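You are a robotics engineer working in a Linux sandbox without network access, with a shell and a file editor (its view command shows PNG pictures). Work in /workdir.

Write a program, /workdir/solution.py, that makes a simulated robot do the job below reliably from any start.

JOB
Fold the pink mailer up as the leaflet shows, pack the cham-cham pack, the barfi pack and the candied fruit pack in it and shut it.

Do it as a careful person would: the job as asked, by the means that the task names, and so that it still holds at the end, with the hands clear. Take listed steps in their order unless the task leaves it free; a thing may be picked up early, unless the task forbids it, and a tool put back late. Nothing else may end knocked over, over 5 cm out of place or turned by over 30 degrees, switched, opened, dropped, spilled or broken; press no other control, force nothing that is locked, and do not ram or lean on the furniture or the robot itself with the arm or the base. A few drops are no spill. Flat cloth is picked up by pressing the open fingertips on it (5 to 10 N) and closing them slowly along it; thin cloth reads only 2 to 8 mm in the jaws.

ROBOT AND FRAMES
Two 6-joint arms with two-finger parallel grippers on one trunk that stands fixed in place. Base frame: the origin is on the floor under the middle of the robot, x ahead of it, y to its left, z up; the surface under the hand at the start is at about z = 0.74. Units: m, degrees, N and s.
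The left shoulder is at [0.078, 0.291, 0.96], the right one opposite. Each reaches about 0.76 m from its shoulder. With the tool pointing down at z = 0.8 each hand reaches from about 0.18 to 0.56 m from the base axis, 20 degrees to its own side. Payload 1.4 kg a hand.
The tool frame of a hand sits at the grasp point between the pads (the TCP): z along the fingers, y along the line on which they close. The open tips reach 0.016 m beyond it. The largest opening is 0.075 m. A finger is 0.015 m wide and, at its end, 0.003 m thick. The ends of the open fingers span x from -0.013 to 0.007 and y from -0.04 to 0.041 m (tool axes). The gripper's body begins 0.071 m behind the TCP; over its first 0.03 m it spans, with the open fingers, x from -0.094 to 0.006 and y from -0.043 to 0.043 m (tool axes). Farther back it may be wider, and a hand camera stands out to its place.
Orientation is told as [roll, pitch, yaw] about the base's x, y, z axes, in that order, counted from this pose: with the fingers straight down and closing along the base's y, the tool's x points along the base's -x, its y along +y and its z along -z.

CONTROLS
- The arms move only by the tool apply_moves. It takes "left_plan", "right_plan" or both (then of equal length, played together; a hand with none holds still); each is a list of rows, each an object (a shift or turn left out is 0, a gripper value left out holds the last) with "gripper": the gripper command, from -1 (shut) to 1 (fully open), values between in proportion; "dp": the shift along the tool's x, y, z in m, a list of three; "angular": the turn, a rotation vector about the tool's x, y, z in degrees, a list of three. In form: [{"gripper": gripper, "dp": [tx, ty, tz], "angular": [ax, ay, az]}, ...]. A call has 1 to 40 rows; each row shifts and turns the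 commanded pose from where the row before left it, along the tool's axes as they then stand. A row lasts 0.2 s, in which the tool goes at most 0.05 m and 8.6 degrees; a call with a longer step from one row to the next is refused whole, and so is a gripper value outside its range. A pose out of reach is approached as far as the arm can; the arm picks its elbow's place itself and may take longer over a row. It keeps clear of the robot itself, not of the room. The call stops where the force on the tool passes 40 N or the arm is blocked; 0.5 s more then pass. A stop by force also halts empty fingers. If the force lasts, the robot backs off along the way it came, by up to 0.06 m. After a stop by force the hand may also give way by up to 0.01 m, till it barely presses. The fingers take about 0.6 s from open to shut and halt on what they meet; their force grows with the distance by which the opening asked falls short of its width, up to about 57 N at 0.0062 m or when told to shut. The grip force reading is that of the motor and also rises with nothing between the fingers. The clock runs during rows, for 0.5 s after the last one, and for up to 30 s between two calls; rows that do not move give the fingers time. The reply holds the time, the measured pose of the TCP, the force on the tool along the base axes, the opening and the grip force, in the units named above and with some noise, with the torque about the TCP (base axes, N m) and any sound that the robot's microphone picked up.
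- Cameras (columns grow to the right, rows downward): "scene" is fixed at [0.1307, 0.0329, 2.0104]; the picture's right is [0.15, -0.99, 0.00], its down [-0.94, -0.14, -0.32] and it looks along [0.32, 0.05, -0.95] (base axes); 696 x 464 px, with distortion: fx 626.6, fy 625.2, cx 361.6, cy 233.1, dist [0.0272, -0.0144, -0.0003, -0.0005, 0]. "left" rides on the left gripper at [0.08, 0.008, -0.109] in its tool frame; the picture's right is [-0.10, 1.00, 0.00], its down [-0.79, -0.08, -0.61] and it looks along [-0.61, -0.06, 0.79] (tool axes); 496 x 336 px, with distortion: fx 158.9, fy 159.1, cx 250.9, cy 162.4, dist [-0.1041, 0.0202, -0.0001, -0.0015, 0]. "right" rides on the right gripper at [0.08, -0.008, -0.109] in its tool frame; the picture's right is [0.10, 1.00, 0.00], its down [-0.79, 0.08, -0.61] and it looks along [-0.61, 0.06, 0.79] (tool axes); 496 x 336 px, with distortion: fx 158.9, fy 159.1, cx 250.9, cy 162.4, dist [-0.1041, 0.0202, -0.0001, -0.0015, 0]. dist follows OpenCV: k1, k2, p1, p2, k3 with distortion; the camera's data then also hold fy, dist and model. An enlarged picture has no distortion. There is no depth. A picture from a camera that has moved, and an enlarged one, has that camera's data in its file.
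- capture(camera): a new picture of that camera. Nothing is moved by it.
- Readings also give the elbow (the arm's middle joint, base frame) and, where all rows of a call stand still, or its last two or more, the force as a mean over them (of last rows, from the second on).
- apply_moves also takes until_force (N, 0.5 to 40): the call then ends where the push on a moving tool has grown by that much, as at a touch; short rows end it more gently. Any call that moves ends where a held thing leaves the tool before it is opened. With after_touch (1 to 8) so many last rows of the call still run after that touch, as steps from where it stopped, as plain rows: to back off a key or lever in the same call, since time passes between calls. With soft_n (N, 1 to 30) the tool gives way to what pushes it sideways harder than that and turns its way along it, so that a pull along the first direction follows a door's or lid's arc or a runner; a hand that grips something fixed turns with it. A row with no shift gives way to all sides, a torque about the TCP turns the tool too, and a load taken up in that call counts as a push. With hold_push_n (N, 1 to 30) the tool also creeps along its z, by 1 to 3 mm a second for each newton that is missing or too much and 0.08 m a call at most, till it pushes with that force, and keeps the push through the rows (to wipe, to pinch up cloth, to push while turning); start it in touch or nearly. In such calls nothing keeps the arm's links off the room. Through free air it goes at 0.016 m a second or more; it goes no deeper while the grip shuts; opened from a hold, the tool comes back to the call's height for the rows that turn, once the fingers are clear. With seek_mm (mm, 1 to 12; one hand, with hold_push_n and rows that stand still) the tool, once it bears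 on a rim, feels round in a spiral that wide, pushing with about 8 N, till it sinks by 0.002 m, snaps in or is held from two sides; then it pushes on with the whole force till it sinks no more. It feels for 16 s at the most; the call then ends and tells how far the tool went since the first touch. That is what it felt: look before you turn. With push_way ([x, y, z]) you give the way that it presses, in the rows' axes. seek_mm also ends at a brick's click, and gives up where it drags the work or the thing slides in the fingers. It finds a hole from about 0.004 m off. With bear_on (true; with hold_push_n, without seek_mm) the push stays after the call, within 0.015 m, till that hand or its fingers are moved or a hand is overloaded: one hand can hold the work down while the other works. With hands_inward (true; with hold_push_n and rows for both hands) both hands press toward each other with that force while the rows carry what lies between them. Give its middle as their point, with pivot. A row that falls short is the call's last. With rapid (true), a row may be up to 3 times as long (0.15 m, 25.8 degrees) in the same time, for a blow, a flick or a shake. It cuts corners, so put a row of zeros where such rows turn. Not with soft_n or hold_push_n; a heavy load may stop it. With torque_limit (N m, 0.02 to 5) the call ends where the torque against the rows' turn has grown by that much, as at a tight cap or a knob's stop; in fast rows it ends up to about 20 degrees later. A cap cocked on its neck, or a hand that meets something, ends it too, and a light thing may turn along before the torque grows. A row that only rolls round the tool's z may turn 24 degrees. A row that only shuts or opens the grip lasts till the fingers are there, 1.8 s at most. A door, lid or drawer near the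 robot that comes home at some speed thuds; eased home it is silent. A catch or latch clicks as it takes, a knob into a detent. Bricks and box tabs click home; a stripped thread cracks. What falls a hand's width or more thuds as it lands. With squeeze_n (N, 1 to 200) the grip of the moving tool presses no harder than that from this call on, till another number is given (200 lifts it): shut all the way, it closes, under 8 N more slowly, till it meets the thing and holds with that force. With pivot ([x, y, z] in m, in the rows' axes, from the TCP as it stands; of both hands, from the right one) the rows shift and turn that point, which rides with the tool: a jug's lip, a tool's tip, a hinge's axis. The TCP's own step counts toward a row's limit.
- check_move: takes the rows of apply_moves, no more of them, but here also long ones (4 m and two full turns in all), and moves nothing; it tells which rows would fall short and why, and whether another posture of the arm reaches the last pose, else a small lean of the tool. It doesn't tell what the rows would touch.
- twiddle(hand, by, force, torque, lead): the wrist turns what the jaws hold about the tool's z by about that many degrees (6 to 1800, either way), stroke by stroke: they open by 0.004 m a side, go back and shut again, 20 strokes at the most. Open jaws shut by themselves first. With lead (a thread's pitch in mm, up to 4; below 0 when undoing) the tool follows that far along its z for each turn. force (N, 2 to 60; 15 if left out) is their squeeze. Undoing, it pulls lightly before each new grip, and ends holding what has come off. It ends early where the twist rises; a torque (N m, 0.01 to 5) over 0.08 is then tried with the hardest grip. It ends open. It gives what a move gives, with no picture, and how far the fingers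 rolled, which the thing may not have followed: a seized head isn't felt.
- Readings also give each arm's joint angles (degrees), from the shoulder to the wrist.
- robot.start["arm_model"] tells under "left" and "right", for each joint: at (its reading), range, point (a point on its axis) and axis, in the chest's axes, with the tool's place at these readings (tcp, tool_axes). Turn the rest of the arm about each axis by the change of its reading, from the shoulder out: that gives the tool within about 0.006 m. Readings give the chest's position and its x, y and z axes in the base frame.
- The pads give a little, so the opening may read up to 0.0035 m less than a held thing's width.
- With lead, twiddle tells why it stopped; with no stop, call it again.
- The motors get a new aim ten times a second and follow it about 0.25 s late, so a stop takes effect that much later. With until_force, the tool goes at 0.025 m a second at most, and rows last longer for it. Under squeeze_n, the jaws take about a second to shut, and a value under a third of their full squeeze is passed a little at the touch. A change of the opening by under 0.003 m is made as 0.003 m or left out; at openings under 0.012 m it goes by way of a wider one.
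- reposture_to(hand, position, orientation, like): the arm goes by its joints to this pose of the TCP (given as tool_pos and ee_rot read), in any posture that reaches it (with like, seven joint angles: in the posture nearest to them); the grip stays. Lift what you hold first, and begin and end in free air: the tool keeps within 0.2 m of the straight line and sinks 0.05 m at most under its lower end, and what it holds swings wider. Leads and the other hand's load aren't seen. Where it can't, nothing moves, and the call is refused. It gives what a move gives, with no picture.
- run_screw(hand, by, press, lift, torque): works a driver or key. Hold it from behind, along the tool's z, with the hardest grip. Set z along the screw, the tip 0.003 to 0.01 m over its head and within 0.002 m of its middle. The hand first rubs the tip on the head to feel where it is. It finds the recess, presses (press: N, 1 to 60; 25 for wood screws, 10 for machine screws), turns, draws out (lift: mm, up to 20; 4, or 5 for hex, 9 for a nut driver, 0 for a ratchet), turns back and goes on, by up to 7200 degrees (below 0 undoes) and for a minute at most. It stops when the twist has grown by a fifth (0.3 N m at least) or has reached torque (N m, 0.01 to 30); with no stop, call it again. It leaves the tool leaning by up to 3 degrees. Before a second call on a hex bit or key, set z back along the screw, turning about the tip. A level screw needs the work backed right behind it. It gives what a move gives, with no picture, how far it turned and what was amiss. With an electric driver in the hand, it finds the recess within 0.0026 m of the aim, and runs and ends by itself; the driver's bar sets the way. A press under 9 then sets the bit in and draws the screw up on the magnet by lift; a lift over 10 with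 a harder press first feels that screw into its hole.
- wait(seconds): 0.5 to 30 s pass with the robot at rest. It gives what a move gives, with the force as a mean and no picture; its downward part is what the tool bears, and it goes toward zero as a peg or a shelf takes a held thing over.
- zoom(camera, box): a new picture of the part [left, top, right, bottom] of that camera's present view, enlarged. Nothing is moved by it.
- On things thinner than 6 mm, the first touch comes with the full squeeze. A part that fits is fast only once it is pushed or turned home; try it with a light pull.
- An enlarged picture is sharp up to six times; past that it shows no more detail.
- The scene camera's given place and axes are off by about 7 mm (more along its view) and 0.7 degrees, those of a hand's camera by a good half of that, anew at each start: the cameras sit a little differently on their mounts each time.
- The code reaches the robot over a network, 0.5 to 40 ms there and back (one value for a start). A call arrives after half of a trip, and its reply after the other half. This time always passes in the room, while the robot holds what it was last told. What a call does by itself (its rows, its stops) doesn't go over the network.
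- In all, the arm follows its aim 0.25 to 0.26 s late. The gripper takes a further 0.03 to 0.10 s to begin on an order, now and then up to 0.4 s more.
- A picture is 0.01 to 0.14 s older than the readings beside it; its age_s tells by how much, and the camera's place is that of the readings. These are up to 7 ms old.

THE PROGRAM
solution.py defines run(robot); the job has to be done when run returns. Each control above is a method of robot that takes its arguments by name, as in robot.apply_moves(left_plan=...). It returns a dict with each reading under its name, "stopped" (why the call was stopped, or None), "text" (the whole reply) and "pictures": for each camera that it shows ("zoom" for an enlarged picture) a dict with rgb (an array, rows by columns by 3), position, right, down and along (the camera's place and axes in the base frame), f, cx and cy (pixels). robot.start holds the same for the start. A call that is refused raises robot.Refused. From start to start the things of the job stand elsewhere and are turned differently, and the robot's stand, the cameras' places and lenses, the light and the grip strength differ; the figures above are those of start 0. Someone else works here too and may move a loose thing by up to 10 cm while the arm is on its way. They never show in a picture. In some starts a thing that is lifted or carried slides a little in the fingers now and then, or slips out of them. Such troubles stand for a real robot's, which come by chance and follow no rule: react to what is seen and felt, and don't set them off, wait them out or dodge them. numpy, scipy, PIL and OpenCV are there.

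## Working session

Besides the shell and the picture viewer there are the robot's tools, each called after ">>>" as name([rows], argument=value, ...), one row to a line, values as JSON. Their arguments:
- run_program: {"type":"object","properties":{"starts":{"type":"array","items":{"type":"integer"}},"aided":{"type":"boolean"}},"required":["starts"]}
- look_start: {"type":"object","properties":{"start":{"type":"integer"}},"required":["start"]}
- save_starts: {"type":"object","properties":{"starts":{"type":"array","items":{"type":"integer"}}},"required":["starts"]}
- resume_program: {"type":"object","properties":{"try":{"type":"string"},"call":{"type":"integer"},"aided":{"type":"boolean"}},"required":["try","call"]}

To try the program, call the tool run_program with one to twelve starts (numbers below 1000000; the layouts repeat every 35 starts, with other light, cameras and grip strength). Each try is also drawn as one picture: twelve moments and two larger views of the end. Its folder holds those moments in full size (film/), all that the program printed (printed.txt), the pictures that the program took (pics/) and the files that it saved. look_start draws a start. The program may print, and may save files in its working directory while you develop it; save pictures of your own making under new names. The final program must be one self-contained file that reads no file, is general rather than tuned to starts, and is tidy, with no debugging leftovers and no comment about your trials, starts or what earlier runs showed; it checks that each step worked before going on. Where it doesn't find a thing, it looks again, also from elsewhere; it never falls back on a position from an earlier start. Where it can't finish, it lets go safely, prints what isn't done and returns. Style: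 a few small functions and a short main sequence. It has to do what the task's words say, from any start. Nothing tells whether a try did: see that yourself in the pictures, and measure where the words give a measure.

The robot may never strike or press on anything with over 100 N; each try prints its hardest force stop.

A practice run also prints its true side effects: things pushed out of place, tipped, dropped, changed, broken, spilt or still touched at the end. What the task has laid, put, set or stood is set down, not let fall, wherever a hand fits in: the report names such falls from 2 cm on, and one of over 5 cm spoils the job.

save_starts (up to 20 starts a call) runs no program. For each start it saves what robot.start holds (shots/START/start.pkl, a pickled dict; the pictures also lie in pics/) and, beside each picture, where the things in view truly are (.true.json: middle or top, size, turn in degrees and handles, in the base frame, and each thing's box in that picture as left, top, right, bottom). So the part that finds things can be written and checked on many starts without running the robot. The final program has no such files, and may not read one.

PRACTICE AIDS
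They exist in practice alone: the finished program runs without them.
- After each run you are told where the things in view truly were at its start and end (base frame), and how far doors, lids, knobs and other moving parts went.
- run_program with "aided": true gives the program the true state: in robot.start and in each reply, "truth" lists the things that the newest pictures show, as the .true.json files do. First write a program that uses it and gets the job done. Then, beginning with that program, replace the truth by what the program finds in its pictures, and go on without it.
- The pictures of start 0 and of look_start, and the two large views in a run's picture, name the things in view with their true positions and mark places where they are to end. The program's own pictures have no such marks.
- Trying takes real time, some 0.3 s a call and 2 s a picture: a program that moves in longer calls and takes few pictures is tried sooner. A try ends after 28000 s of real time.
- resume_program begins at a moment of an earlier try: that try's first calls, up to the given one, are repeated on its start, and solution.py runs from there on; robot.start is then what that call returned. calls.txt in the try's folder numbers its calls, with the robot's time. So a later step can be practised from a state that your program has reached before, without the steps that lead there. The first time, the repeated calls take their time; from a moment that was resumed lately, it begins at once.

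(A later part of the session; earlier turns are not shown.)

View /workdir/view/m0.jpg

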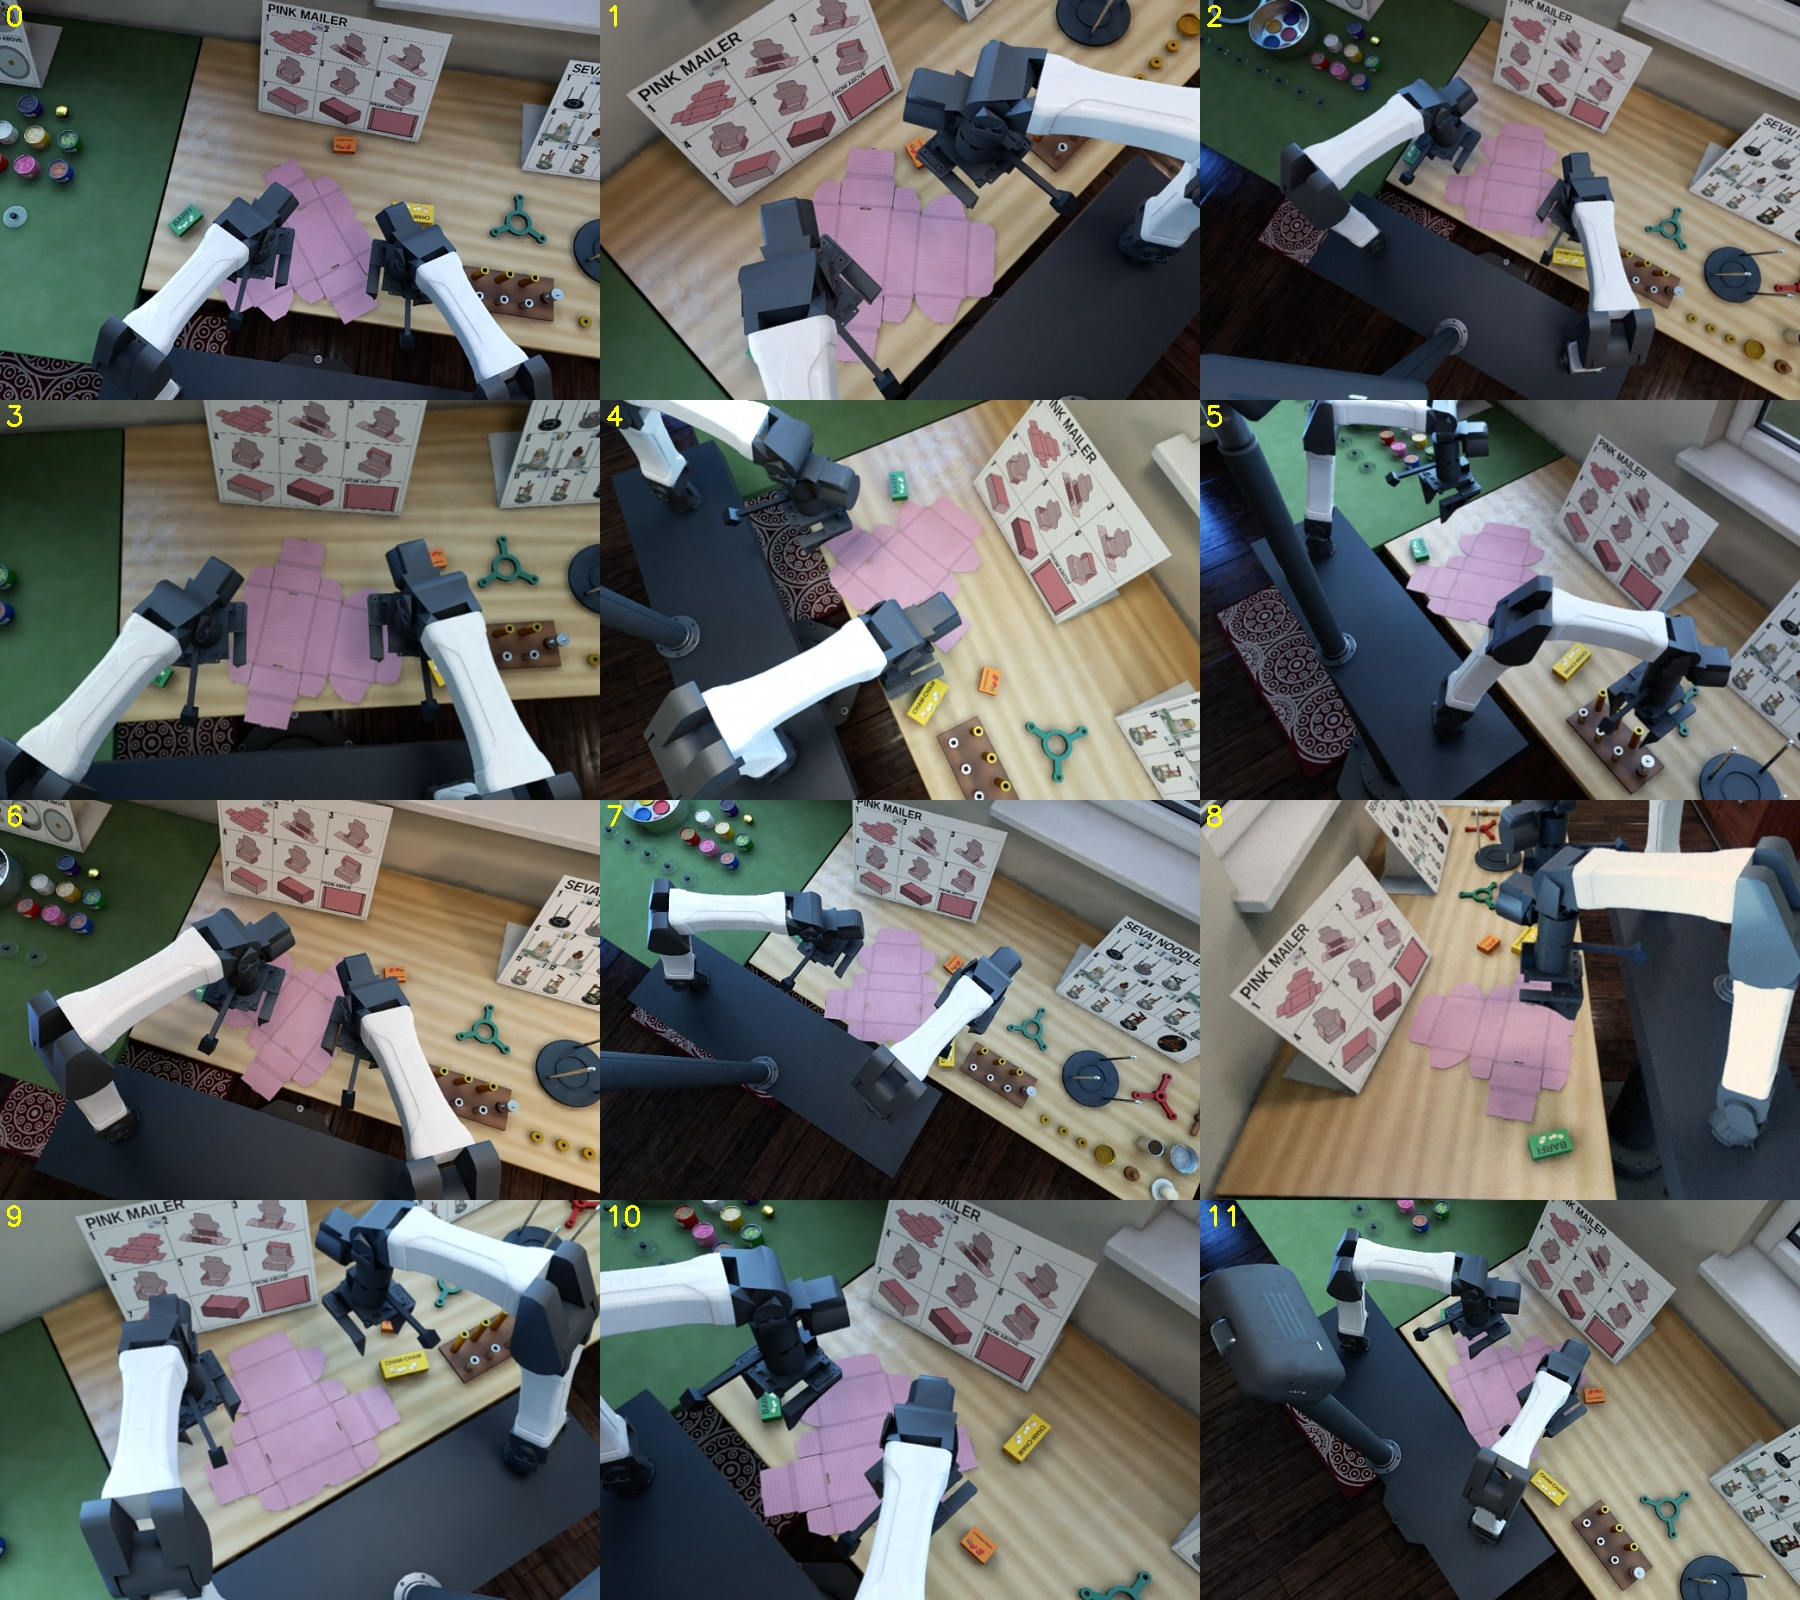

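View /workdir/view/m12.jpg

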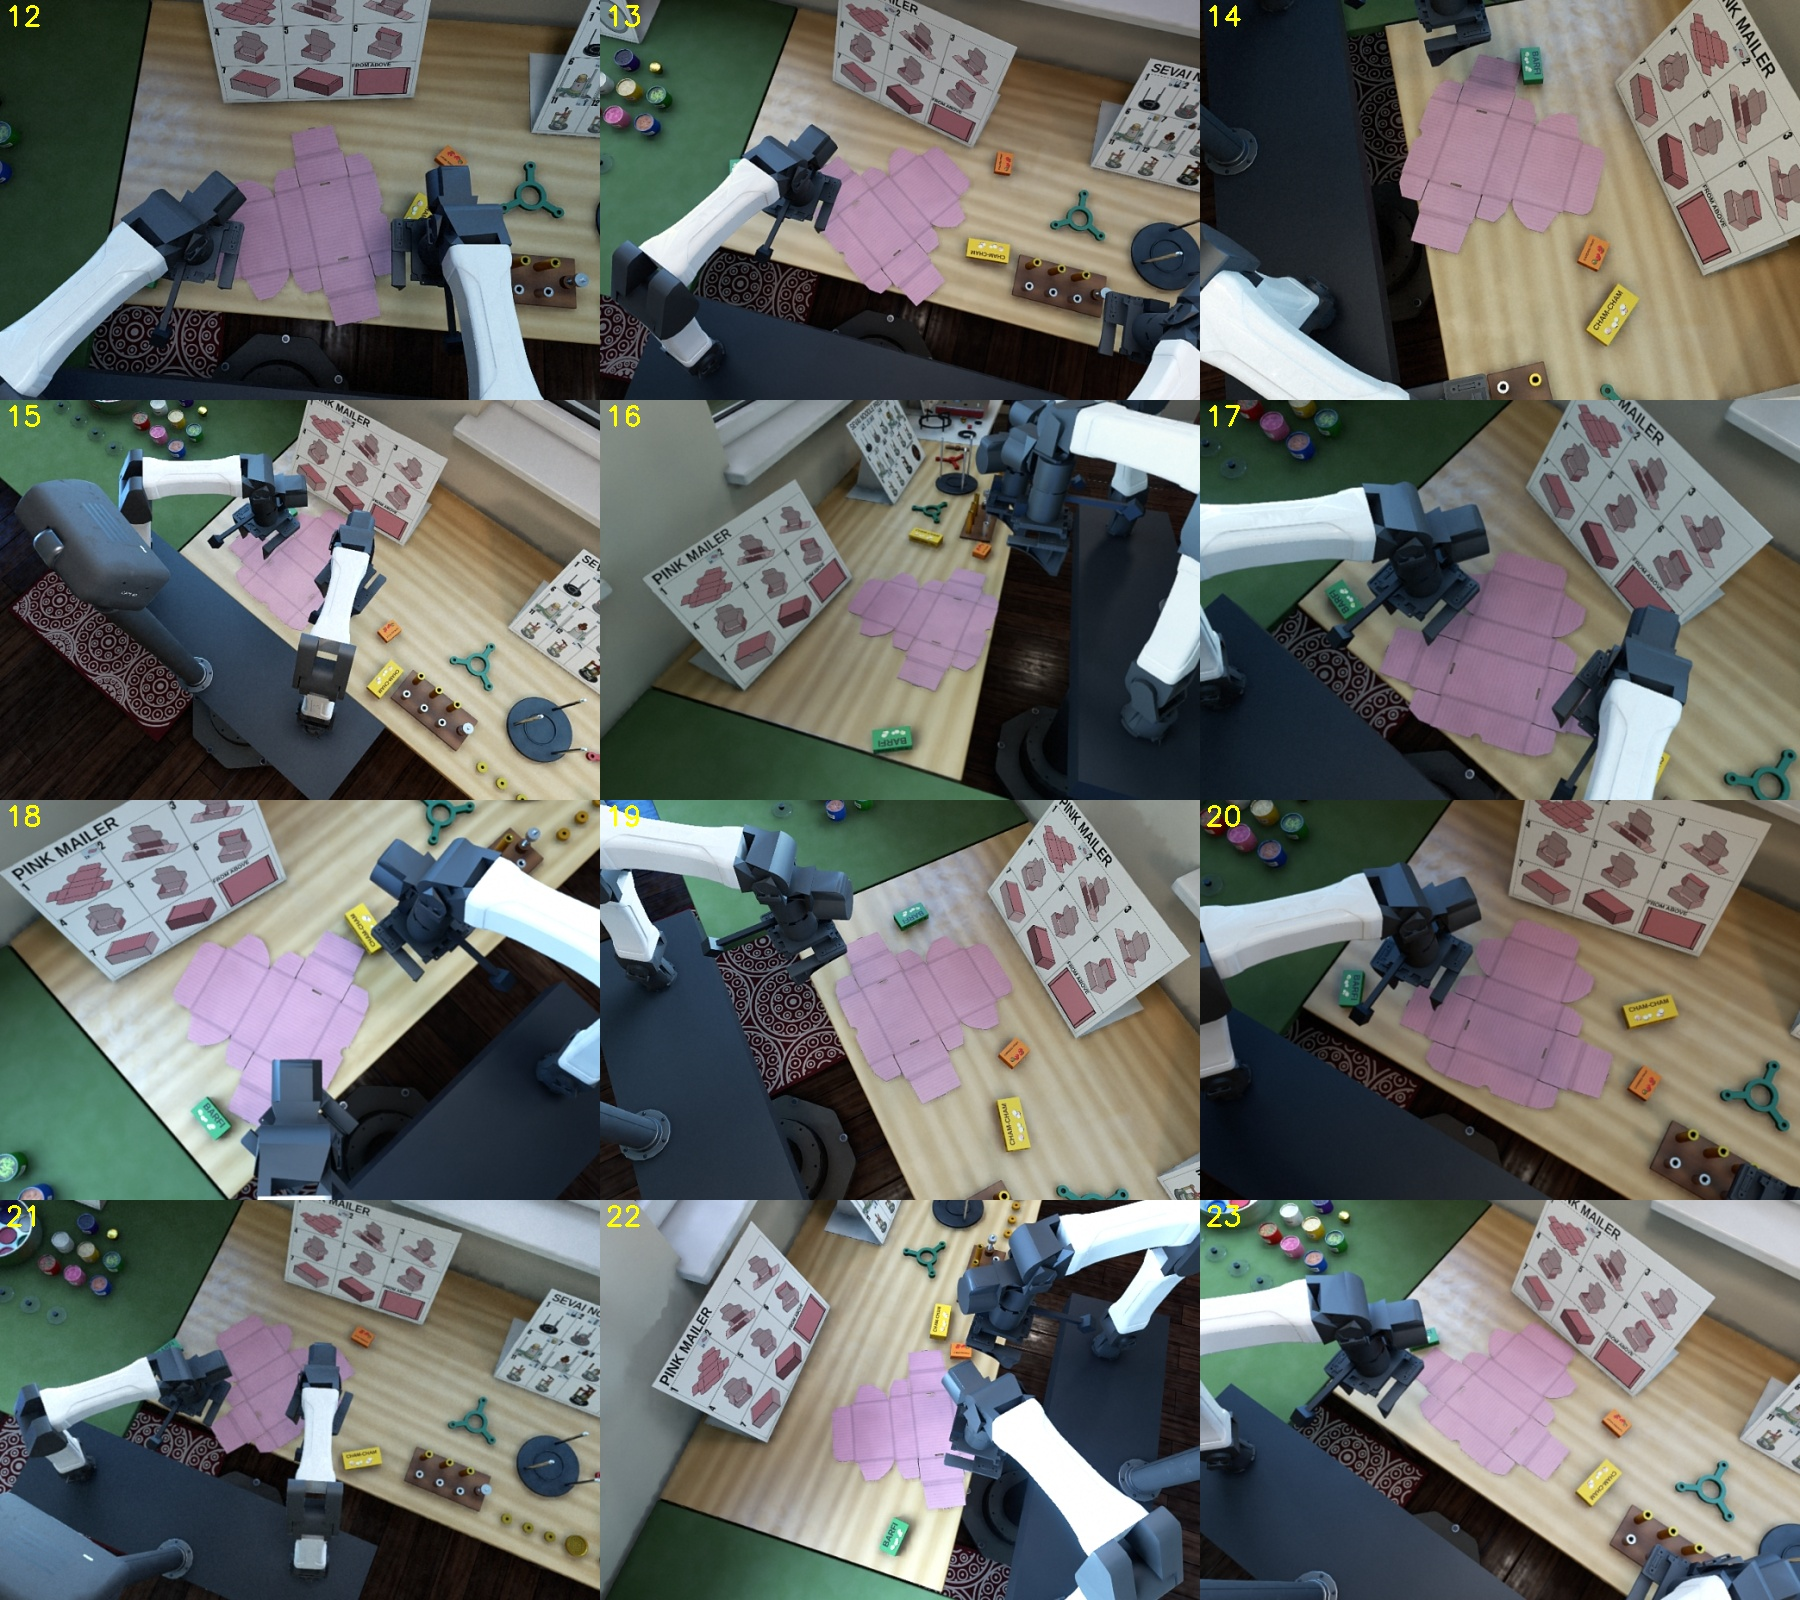

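View /workdir/view/m24.jpg

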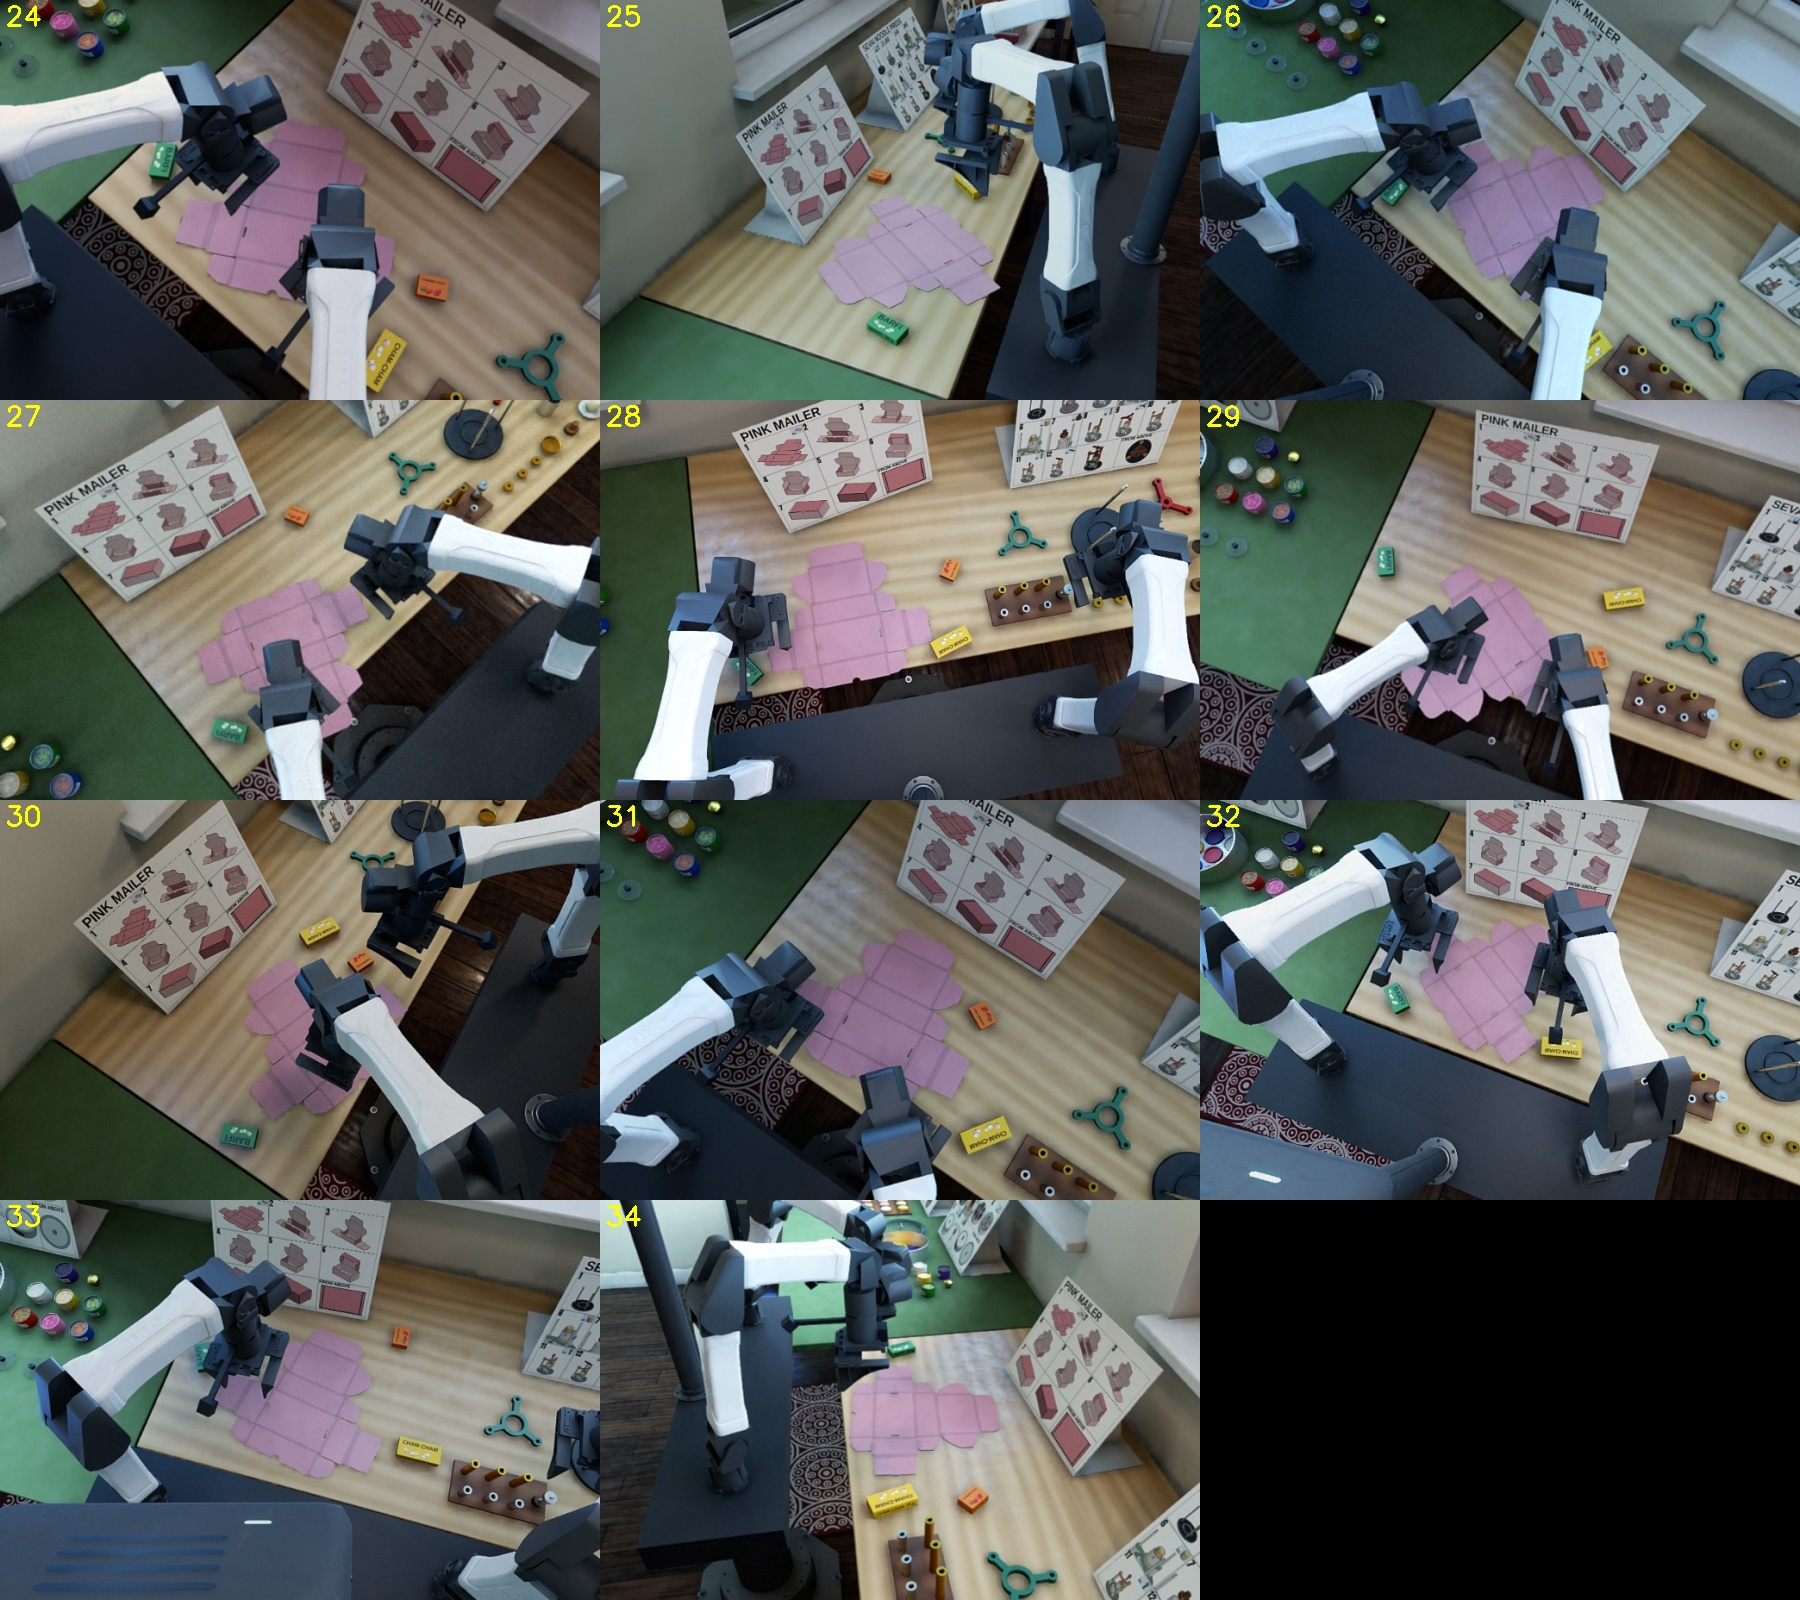

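```bash
cd /workdir; cat > solution.py <<'E'
import numpy as np, json
def run(robot):
    print(json.dumps(robot.start.get('truth')))
    for box in ([295,0,530,165],[300,10,380,70],[370,20,450,85],[440,30,520,95],[295,55,375,105],[365,65,445,115],[430,78,510,128],[295,90,375,140],[360,100,440,152],[420,115,500,165]):
        r=robot.zoom(camera='scene',box=box)
    print(r.keys(), r['text'], {k:(v if k!='rgb' else v.shape) for k,v in r['pictures']['zoom'].items()})
    r=robot.apply_moves(left_plan=[{'dp':[0,0.04,0]}]*6,right_plan=[{'dp':[0,-0.04,0]}]*6)
    print(r.keys(), r['text'], r['pictures'].keys())
    r=robot.capture(camera='scene')
    r=robot.zoom(camera='scene',box=[240,170,460,390])
    print(json.dumps(r.get('truth')))
    r=robot.zoom(camera='scene',box=[330,270,450,390])
    r=robot.zoom(camera='scene',box=[245,270,365,390])
    r=robot.zoom(camera='scene',box=[290,180,410,300])
    r=robot.zoom(camera='left',box=[150,100,350,260])
    print(dir(robot))
E
```

```text
(no output)
```

>>> run_program(starts=[0], aided=true)

```text
start 0: the program ran to its end; ended at 2 s after 17 calls; force stops 0; side effects: none; picture: runs/003_start0/film.png
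truly, at the start (base frame, m): pink mailer middle [0.466, 0.049, 0.741], turned 37.0 degrees; cham-cham pack middle [0.556, -0.168, 0.752], turned 93.0 degrees; pink mailer inside top [0.464, 0.052, 0.743], turned 37.0 degrees; barfi pack middle [0.458, 0.37, 0.75], turned -36.0 degrees; candied fruit pack middle [0.713, 0.017, 0.75], turned -84.0 degrees; pink mailer left inner wall middle [0.321, -0.06, 0.741], turned to -0.0 degrees (shut 90.0, open 0.0); pink mailer left wall top middle [0.346, -0.041, 0.741], turned to -0.0 degrees (shut 90.0, open 0.0); pink mailer left outer wall middle [0.372, -0.021, 0.741], turned to -0.0 degrees (shut 90.0, open 0.0); pink mailer left front ear middle [0.427, -0.079, 0.741], turned to -0.0 degrees (shut 90.0, open 0.0); pink mailer left lid wing middle [0.292, 0.118, 0.741], turned to 0.0 degrees (shut 90.0, open 0.0); pink mailer lid middle [0.371, 0.177, 0.741], turned to -0.0 degrees (shut 90.0, open 0.0); pink mailer tuck flap middle [0.326, 0.237, 0.741], turned to -0.0 degrees (shut 90.0, open 0.0); pink mailer left back ear middle [0.333, 0.048, 0.741], turned to 0.0 degrees (shut 90.0, open 0.0); pink mailer back wall middle [0.418, 0.113, 0.741], turned to -0.0 degrees (shut 90.0, open 0.0); steel leg sleeve middle [0.372, -0.327, 0.773], turned -90.0 degrees; brass pillar sleeve middle [0.424, -0.327, 0.789], turned -90.0 degrees
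truly, at the end (base frame, m): pink mailer middle [0.466, 0.049, 0.741], turned 37.0 degrees; cham-cham pack middle [0.556, -0.168, 0.752], turned 93.0 degrees; pink mailer inside top [0.464, 0.052, 0.743], turned 37.0 degrees; barfi pack middle [0.458, 0.37, 0.75], turned -36.0 degrees; candied fruit pack middle [0.713, 0.017, 0.75], turned -84.0 degrees; steel leg sleeve middle [0.372, -0.382, 0.773], turned -90.0 degrees; steel leg sleeve middle [0.372, -0.327, 0.773], turned -90.0 degrees; brass pillar sleeve middle [0.424, -0.382, 0.789], turned -90.0 degrees; brass pillar sleeve middle [0.424, -0.327, 0.789], turned -90.0 degrees; steel leg sleeve middle [0.372, -0.437, 0.773], turned -90.0 degrees; brass pillar sleeve middle [0.424, -0.437, 0.789], turned -90.0 degrees; press spindle middle [0.398, -0.492, 0.786], turned 90.0 degrees; peg board middle [0.398, -0.407, 0.754], turned -90.0 degrees; pink mailer tuck flap middle [0.326, 0.237, 0.741], turned to -0.0 degrees (shut 90.0, open 0.0); pink mailer right lid wing middle [0.449, 0.235, 0.741], turned to 0.0 degrees (shut 90.0, open 0.0); pink mailer lid middle [0.371, 0.177, 0.741], turned to -0.0 degrees (shut 90.0, open 0.0)
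truly, parts that move: pink mailer left inner wall turns from 90 (shut) to 0 (open) degrees: -0 at the start, -0 to -0 on the way, -0 at the end; pink mailer left wall top turns from 90 (shut) to 0 (open) degrees: -0 at the start, -0 to -0 on the way, -0 at the end; pink mailer left outer wall turns from 90 (shut) to 0 (open) degrees: -0 at the start, -0 to -0 on the way, -0 at the end; pink mailer left front ear turns from 90 (shut) to 0 (open) degrees: -0 at the start, -0 to -0 on the way, -0 at the end; pink mailer left lid wing turns from 90 (shut) to 0 (open) degrees: 0 at the start, 0 to 0 on the way, 0 at the end; pink mailer lid turns from 90 (shut) to 0 (open) degrees: -0 at the start, -0 to -0 on the way, -0 at the end; pink mailer tuck flap turns from 90 (shut) to 0 (open) degrees: -0 at the start, -0 to -0 on the way, -0 at the end; pink mailer left back ear turns from 90 (shut) to 0 (open) degrees: 0 at the start, 0 to 0 on the way, 0 at the end
7, 0.75], "size": [0.075, 0.04, 0.02], "yaw": -36.0, "tilt": 0, "foot_top_z": [0.74, 0.76]}, {"name": "candied fruit pack", "centre": [0.713, 0.017, 0.75], "size": [0.055, 0.04, 0.02], "yaw": -84.0, "tilt": 0, "foot_top_z": [0.74, 0.76]}, {"name": "steel leg sleeve", "centre": [0.372, -0.382, 0.773], "size": [0.018, 0.017, 0.046], "yaw": -90.0, "tilt": 0, "foot_top_z": [0.75, 0.796]}, {"name": "steel leg sleeve", "centre": [0.372, -0.327, 0.773], "size": [0.018, 0.017, 0.046], "yaw": -90.0, "tilt": 0, "foot_top_z": [0.75, 0.796]}, {"name": "brass pillar sleeve", "centre": [0.424, -0.382, 0.789], "size": [0.018, 0.017, 0.078], "yaw": -90.0, "tilt": 0, "foot_top_z": [0.75, 0.828]}, {"name": "brass pillar sleeve", "centre": [0.424, -0.327, 0.789], "size": [0.018, 0.017, 0.078], "yaw": -90.0, "tilt": 0, "foot_top_z": [0.75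, 0.828]}, {"name": "steel leg sleeve", "centre": [0.372, -0.437, 0.773], "size": [0.018, 0.017, 0.046], "yaw": -90.0, "tilt": 0, "foot_top_z": [0.75, 0.796]}, {"name": "brass pillar sleeve", "centre": [0.424, -0.437, 0.789], "size": [0.018, 0.017, 0.078], "yaw": -90.0, "tilt": 0, "foot_top_z": [0.75, 0.828]}, {"name": "press spindle", "centre": [0.398, -0.492, 0.786], "size": [0.026, 0.026, 0.072], "yaw": 90.0, "tilt": 0, "foot_top_z": [0.75, 0.822]}, {"name": "peg board", "centre": [0.398, -0.407, 0.754], "size": [0.21, 0.1, 0.028], "yaw": -90.0, "tilt": 0, "foot_top_z": [0.74, 0.768]}, {"name": "pink mailer tuck flap", "centre": [0.326, 0.237, 0.741], "handles": [[0.315, 0.251, 0.741]], "moves": "turns", "axis": [0.8, 0.6, 0.0], "pivot": [0.341, 0.216, 0.741], "now": -0.0, "shut_open": [90.0, 0.0]}, {"name": "pink mailer right lid wing", "centre": [0.449, 0.235, 0.741], "handles": [[0.459, 0.256, 0.741]], "moves": "turns", "axis": [0.6, -0.8, 0.0], "pivot": [0.434, 0.221, 0.741], "now": 0.0, "shut_open": [90.0, 0.0]}, {"name": "pink mailer lid", "centre": [0.371, 0.177, 0.741], "moves": "turns", "axis": [0.8, 0.6, 0.0], "pivot": [0.401, 0.137, 0.741], "now": -0.0, "shut_open": [90.0, 0.0]}]
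['Refused', '__class__', '__delattr__', '__dict__', '__dir__', '__doc__', '__eq__', '__firstlineno__', '__format__', '__ge__', '__getattr__', '__getattribute__', '__getstate__', '__gt__', '__hash__', '__init__', '__init_subclass__', '__le__', '__lt__', '__module__', '__ne__', '__new__', '__reduce__', '__reduce_ex__', '__repr__', '__setattr__', '__sizeof__', '__static_attributes__', '__str__', '__subclasshook__', '__weakref__', '_answer', '_n', 'start']
```

```bash
cd /workdir; ls -R runs/003_start0; cat runs/003_start0/calls.txt; cat runs/003_start0/printed.txt | cut -c1-1500
```

```text
runs/003_start0:
calls.txt
film
film.png
pics
printed.txt
solution.py

runs/003_start0/film:
00_0s.png
01_0s.png
02_0s.png
03_2s.png
04_2s.png
05_2s.png
06_2s.png
07_2s.png
08_2s.png
09_2s.png
10_2s.png
11_2s.png

runs/003_start0/pics:
000_left.json
000_left.png
000_right.json
000_right.png
000_scene.json
000_scene.png
001_zoom.json
001_zoom.png
002_zoom.json
002_zoom.png
003_zoom.json
003_zoom.png
004_zoom.json
004_zoom.png
005_zoom.json
005_zoom.png
006_zoom.json
006_zoom.png
007_zoom.json
007_zoom.png
008_zoom.json
008_zoom.png
009_zoom.json
009_zoom.png
010_zoom.json
010_zoom.png
012_scene.json
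012_scene.png
013_zoom.json
013_zoom.png
014_zoom.json
014_zoom.png
015_zoom.json
015_zoom.png
016_zoom.json
016_zoom.png
017_zoom.json
017_zoom.png
1 0.0 s zoom
2 0.1 s zoom
3 0.1 s zoom
4 0.2 s zoom
5 0.2 s zoom
6 0.2 s zoom
7 0.3 s zoom
8 0.3 s zoom
9 0.4 s zoom
10 0.4 s zoom
11 2.1 s apply_moves
12 2.2 s capture
13 2.2 s zoom
14 2.3 s zoom
15 2.3 s zoom
16 2.3 s zoom
17 2.4 s zoom
[{"name": "pink mailer", "centre": [0.466, 0.049, 0.741], "size": [0.176, 0.103, 0.003], "yaw": 37.0, "tilt": 0, "foot_top_z": [0.74, 0.743]}, {"name": "cham-cham pack", "centre": [0.556, -0.168, 0.752], "size": [0.1, 0.045, 0.024], "yaw": 93.0, "tilt": 0, "foot_top_z": [0.74, 0.764]}, {"name": "pink mailer inside", "top": [0.464, 0.052, 0.743], "size": [0.132, 0.076], "yaw": 37.0}, {"name": "barfi pack", "centre": [0.458, 0.37, 0.75], "size": [0.075, 0.04, 0.02], "yaw": -36.0, "tilt": 0, "foot_top_z": [0.74, 0.76]}, {"name": "candied fruit pack", "centre": [0.713, 0.017, 0.75], "size": [0.055, 0.04, 0.02], "yaw": -84.0, "tilt": 0, "foot_top_z": [0.74, 0.76]}, {"name": "pink mailer left inner wall", "centre": [0.321, -0.06, 0.741], "handles": [[0.304, -0.072, 0.741]], "moves": "turns", "axis": [-0.6, 0.8, 0.0], "pivot": [0.343, -0.043, 0.741], "now": -0.0, "shut_open": [90.0, 0.0]}, {"name": "pink mailer left wall top", "centre": [0.346, -0.041, 0.741], "moves": "turns", "axis": [-0.6, 0.8, 0.0], "pivot": [0.349, -0.039, 0.741], "now": -0.0, "shut_open": [90.0, 0.0]}, {"name": "pink mailer left outer wall", "centre": [0.372, -0.021, 0.741], "moves": "turns", "axis": [-0.6, 0.8, 0.0], "pivot": [0.395, -0.004, 0.741], "now": -0.0, "shut_open": [90.0, 0.0]}, {"name": "pink mailer left front ear", "centre": [0.427, -0.079, 0.741], "handles": [[0.411, -0.086, 0.741]], "moves": "turns", "axis": [-0.6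, 0.8, 0.0], "pivot": [0.447, -0.067, 0.741], "now": -0.0, "shut_open": [90.0, 0.0]
dict_keys(['stopped', 'text', '8.71 times; it has an f, cx and cy of its own', 'truth', 'pictures']) 8.71 times; it has an f, cx and cy of its own {'position': array([0.1307, 0.0329, 2.0104]), 'right': array([ 0.148, -0.989,  0.   ]), 'down': array([-0.9371, -0.1402, -0.3196]), 'along': array([ 0.3161,  0.0473, -0.9475]), 'f': 5459.2, 'cx': -508.1, 'cy': 1041.3, 'age_s': 0.097, 'rgb': (460, 696, 3)}
dict_keys(['stopped', 'text', 'clock', 'left_tool_pos', 'left_ee_rot', 'left_ft_force', 'left_torque', 'left_gripper_width', 'left_grip_force', 'left_joint angles', 'left_elbow', 'right_tool_pos', 'right_ee_rot', 'right_ft_force', 'right_torque', 'right_gripper_width', 'right_grip_force', 'right_joint angles', 'right_elbow', "left joints allow a turn about the tool's z of", "right joints allow a turn about the tool's z of", 'chest position', 'chest axes', 'truth', 'pictures']) clock: 2.1
left_tool_pos: [0.2968, 0.3878, 0.99]
left_ee_rot: [0.1, 0.2, 0.1]
left_ft_force: [-1.5, -1.0, -1.3]
left_torque: [0.0, 0.02, 0.04]
left_gripper_width: 0.0751
left_grip_force: 0.0
left_joint angles: [-17.3, 4.9, 0.0, 97.2, 78.0, 90.1, -17.2]
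left_elbow: [0.101, 0.3129, 1.223]
right_tool_pos: [0.3088, -0.3587, 0.9513]
right_ee_rot: [0.0, 0.4, -0.1]
right_ft_force: [-0.3, 0.8, 0.4]
right_torque: [-0.05, 0.01, -0.01]
right_gripper_width: 0.0751
right_grip_force: 0.0
right_joint angles: [-11.3, 6.5, 0.0, 104.3, 69.6, 90.1, -11.2]
right_elbow: [0.1091, -0.3099, 1.2221]
left joints allow a turn about the tool's z of: [100.0, -140.0]
right joints allow a turn about the tool's z of: [140.0, -110.0]
chest position: [0.0001, -0.0, 0.9599]
chest axes: [[1.0, 0.0, 0.0], [0.0, 1.0, 0.0], [0.0, 0.0, 1.0]] dict_keys([])
[{"name": "pink mailer", "centre": [0.466, 0.049, 0.741], "size": [0.176, 0.103, 0.003], "yaw": 37.0, "tilt": 0, "foot_top_z": [0.74, 0.743]}, {"name": "cham-cham pack", "centre": [0.556, -0.168, 0.752], "size": [0.1, 0.045, 0.024], "yaw": 93.0, "tilt": 0, "foot_top_z": [0.74, 0.764]}, {"name": "pink mailer inside", "top": [0.464, 0.052, 0.743], "size": [0.132, 0.076], "yaw": 37.0}, {"name": "barfi pack", "centre": [0.458, 0.37, 0.75], "size": [0.075, 0.04, 0.02], "yaw": -36.0, "tilt": 0, "foot_top_z": [0.74, 0.76]}, {"name": "candied fruit pack", "centre": [0.713, 0.017, 0.75], "size": [0.055, 0.04, 0.02], "yaw": -84.0, "tilt": 0, "foot_top_z": [0.74, 0.76]}, {"name": "steel leg sleeve", "centre": [0.372, -0.382, 0.773], "size": [0.018, 0.017, 0.046], "yaw": -90.0, "tilt": 0, "foot_top_z": [0.75, 0.796]}, {"name": "steel leg sleeve", "centre": [0.372, -0.327, 0.773], "size": [0.018, 0.017, 0.046], "yaw": -90.0, "tilt": 0, "foot_top_z": [0.75, 0.796]}, {"name": "brass pillar sleeve", "centre": [0.424, -0.382, 0.789], "size": [0.018, 0.017, 0.078], "yaw": -90.0, "tilt": 0, "foot_top_z": [0.75, 0.828]}, {"name": "brass pillar sleeve", "centre": [0.424, -0.327, 0.789], "size": [0.018, 0.017, 0.078], "yaw": -90.0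, "tilt": 0, "foot_top_z": [0.75, 0.828]}, {"name": "steel leg sleeve", "centre": [0.372, -0.437, 0.773], "size": [0.018, 0.017, 0.046], "yaw": -90.0, "tilt": 0, "foot_top_z": [0.75, 0.796]}, {"name": "brass pillar sleeve", "centre": [0.424, -0.437, 0.789], "size": [0.018
['Refused', '__class__', '__delattr__', '__dict__', '__dir__', '__doc__', '__eq__', '__firstlineno__', '__format__', '__ge__', '__getattr__', '__getattribute__', '__getstate__', '__gt__', '__hash__', '__init__', '__init_subclass__', '__le__', '__lt__', '__module__', '__ne__', '__new__', '__reduce__', '__reduce_ex__', '__repr__', '__setattr__', '__sizeof__', '__static_attributes__', '__str__', '__subclasshook__', '__weakref__', '_answer', '_n', 'start']
```

View /workdir/runs/003_start0/film.png

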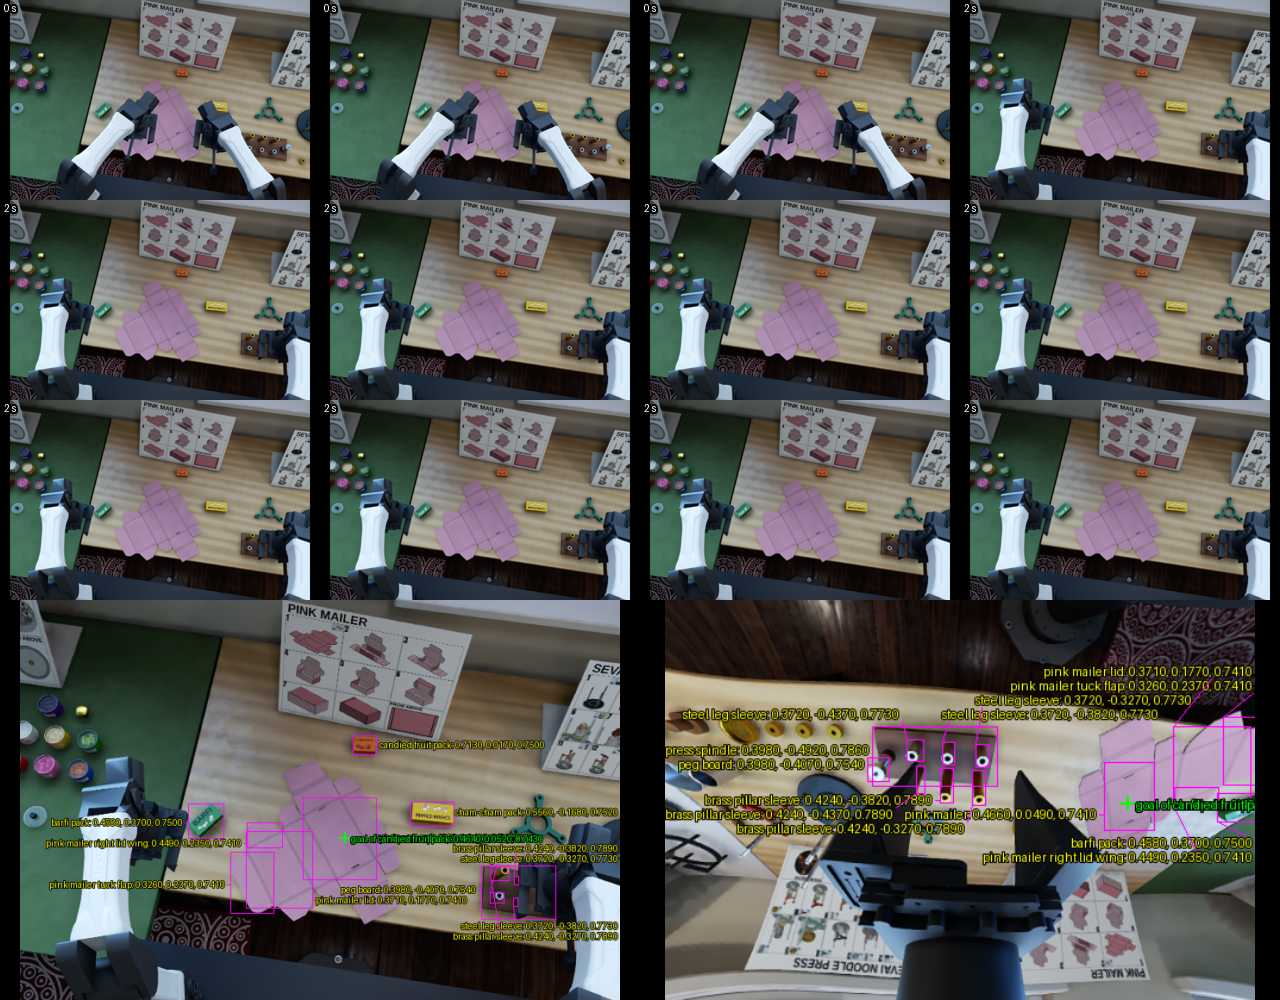

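```bash
cd /workdir; cat > tools/mm.py <<'E'
import sys,cv2,numpy as np
# usage: mm.py out cols width files...
out,cols,w=sys.argv[1],int(sys.argv[2]),int(sys.argv[3])
ims=[]
for f in sys.argv[4:]:
    im=cv2.imread(f); h=int(im.shape[0]*w/im.shape[1]); im=cv2.resize(im,(w,h),interpolation=cv2.INTER_AREA if w<im.shape[1] else cv2.INTER_CUBIC)
    cv2.putText(im,f.split('/')[-1][:-4],(4,16),0,0.55,(0,255,255),1,cv2.LINE_AA); ims.append(im)
H=max(i.shape[0] for i in ims)
ims=[np.pad(i,((0,H-i.shape[0]),(0,0),(0,0))) for i in ims]
while len(ims)%cols: ims.append(ims[0]*0)
cv2.imwrite(out,np.vstack([np.hstack(ims[i:i+cols]) for i in range(0,len(ims),cols)]),[cv2.IMWRITE_JPEG_QUALITY,88])
E
python3 tools/mm.py view/a.jpg 3 640 runs/003_start0/pics/00[2-9]_zoom.png runs/003_start0/pics/010_zoom.png;python3 tools/mm.py view/b.jpg 2 700 runs/003_start0/pics/01[3-6]_zoom.png
```

```text
(no output)
```

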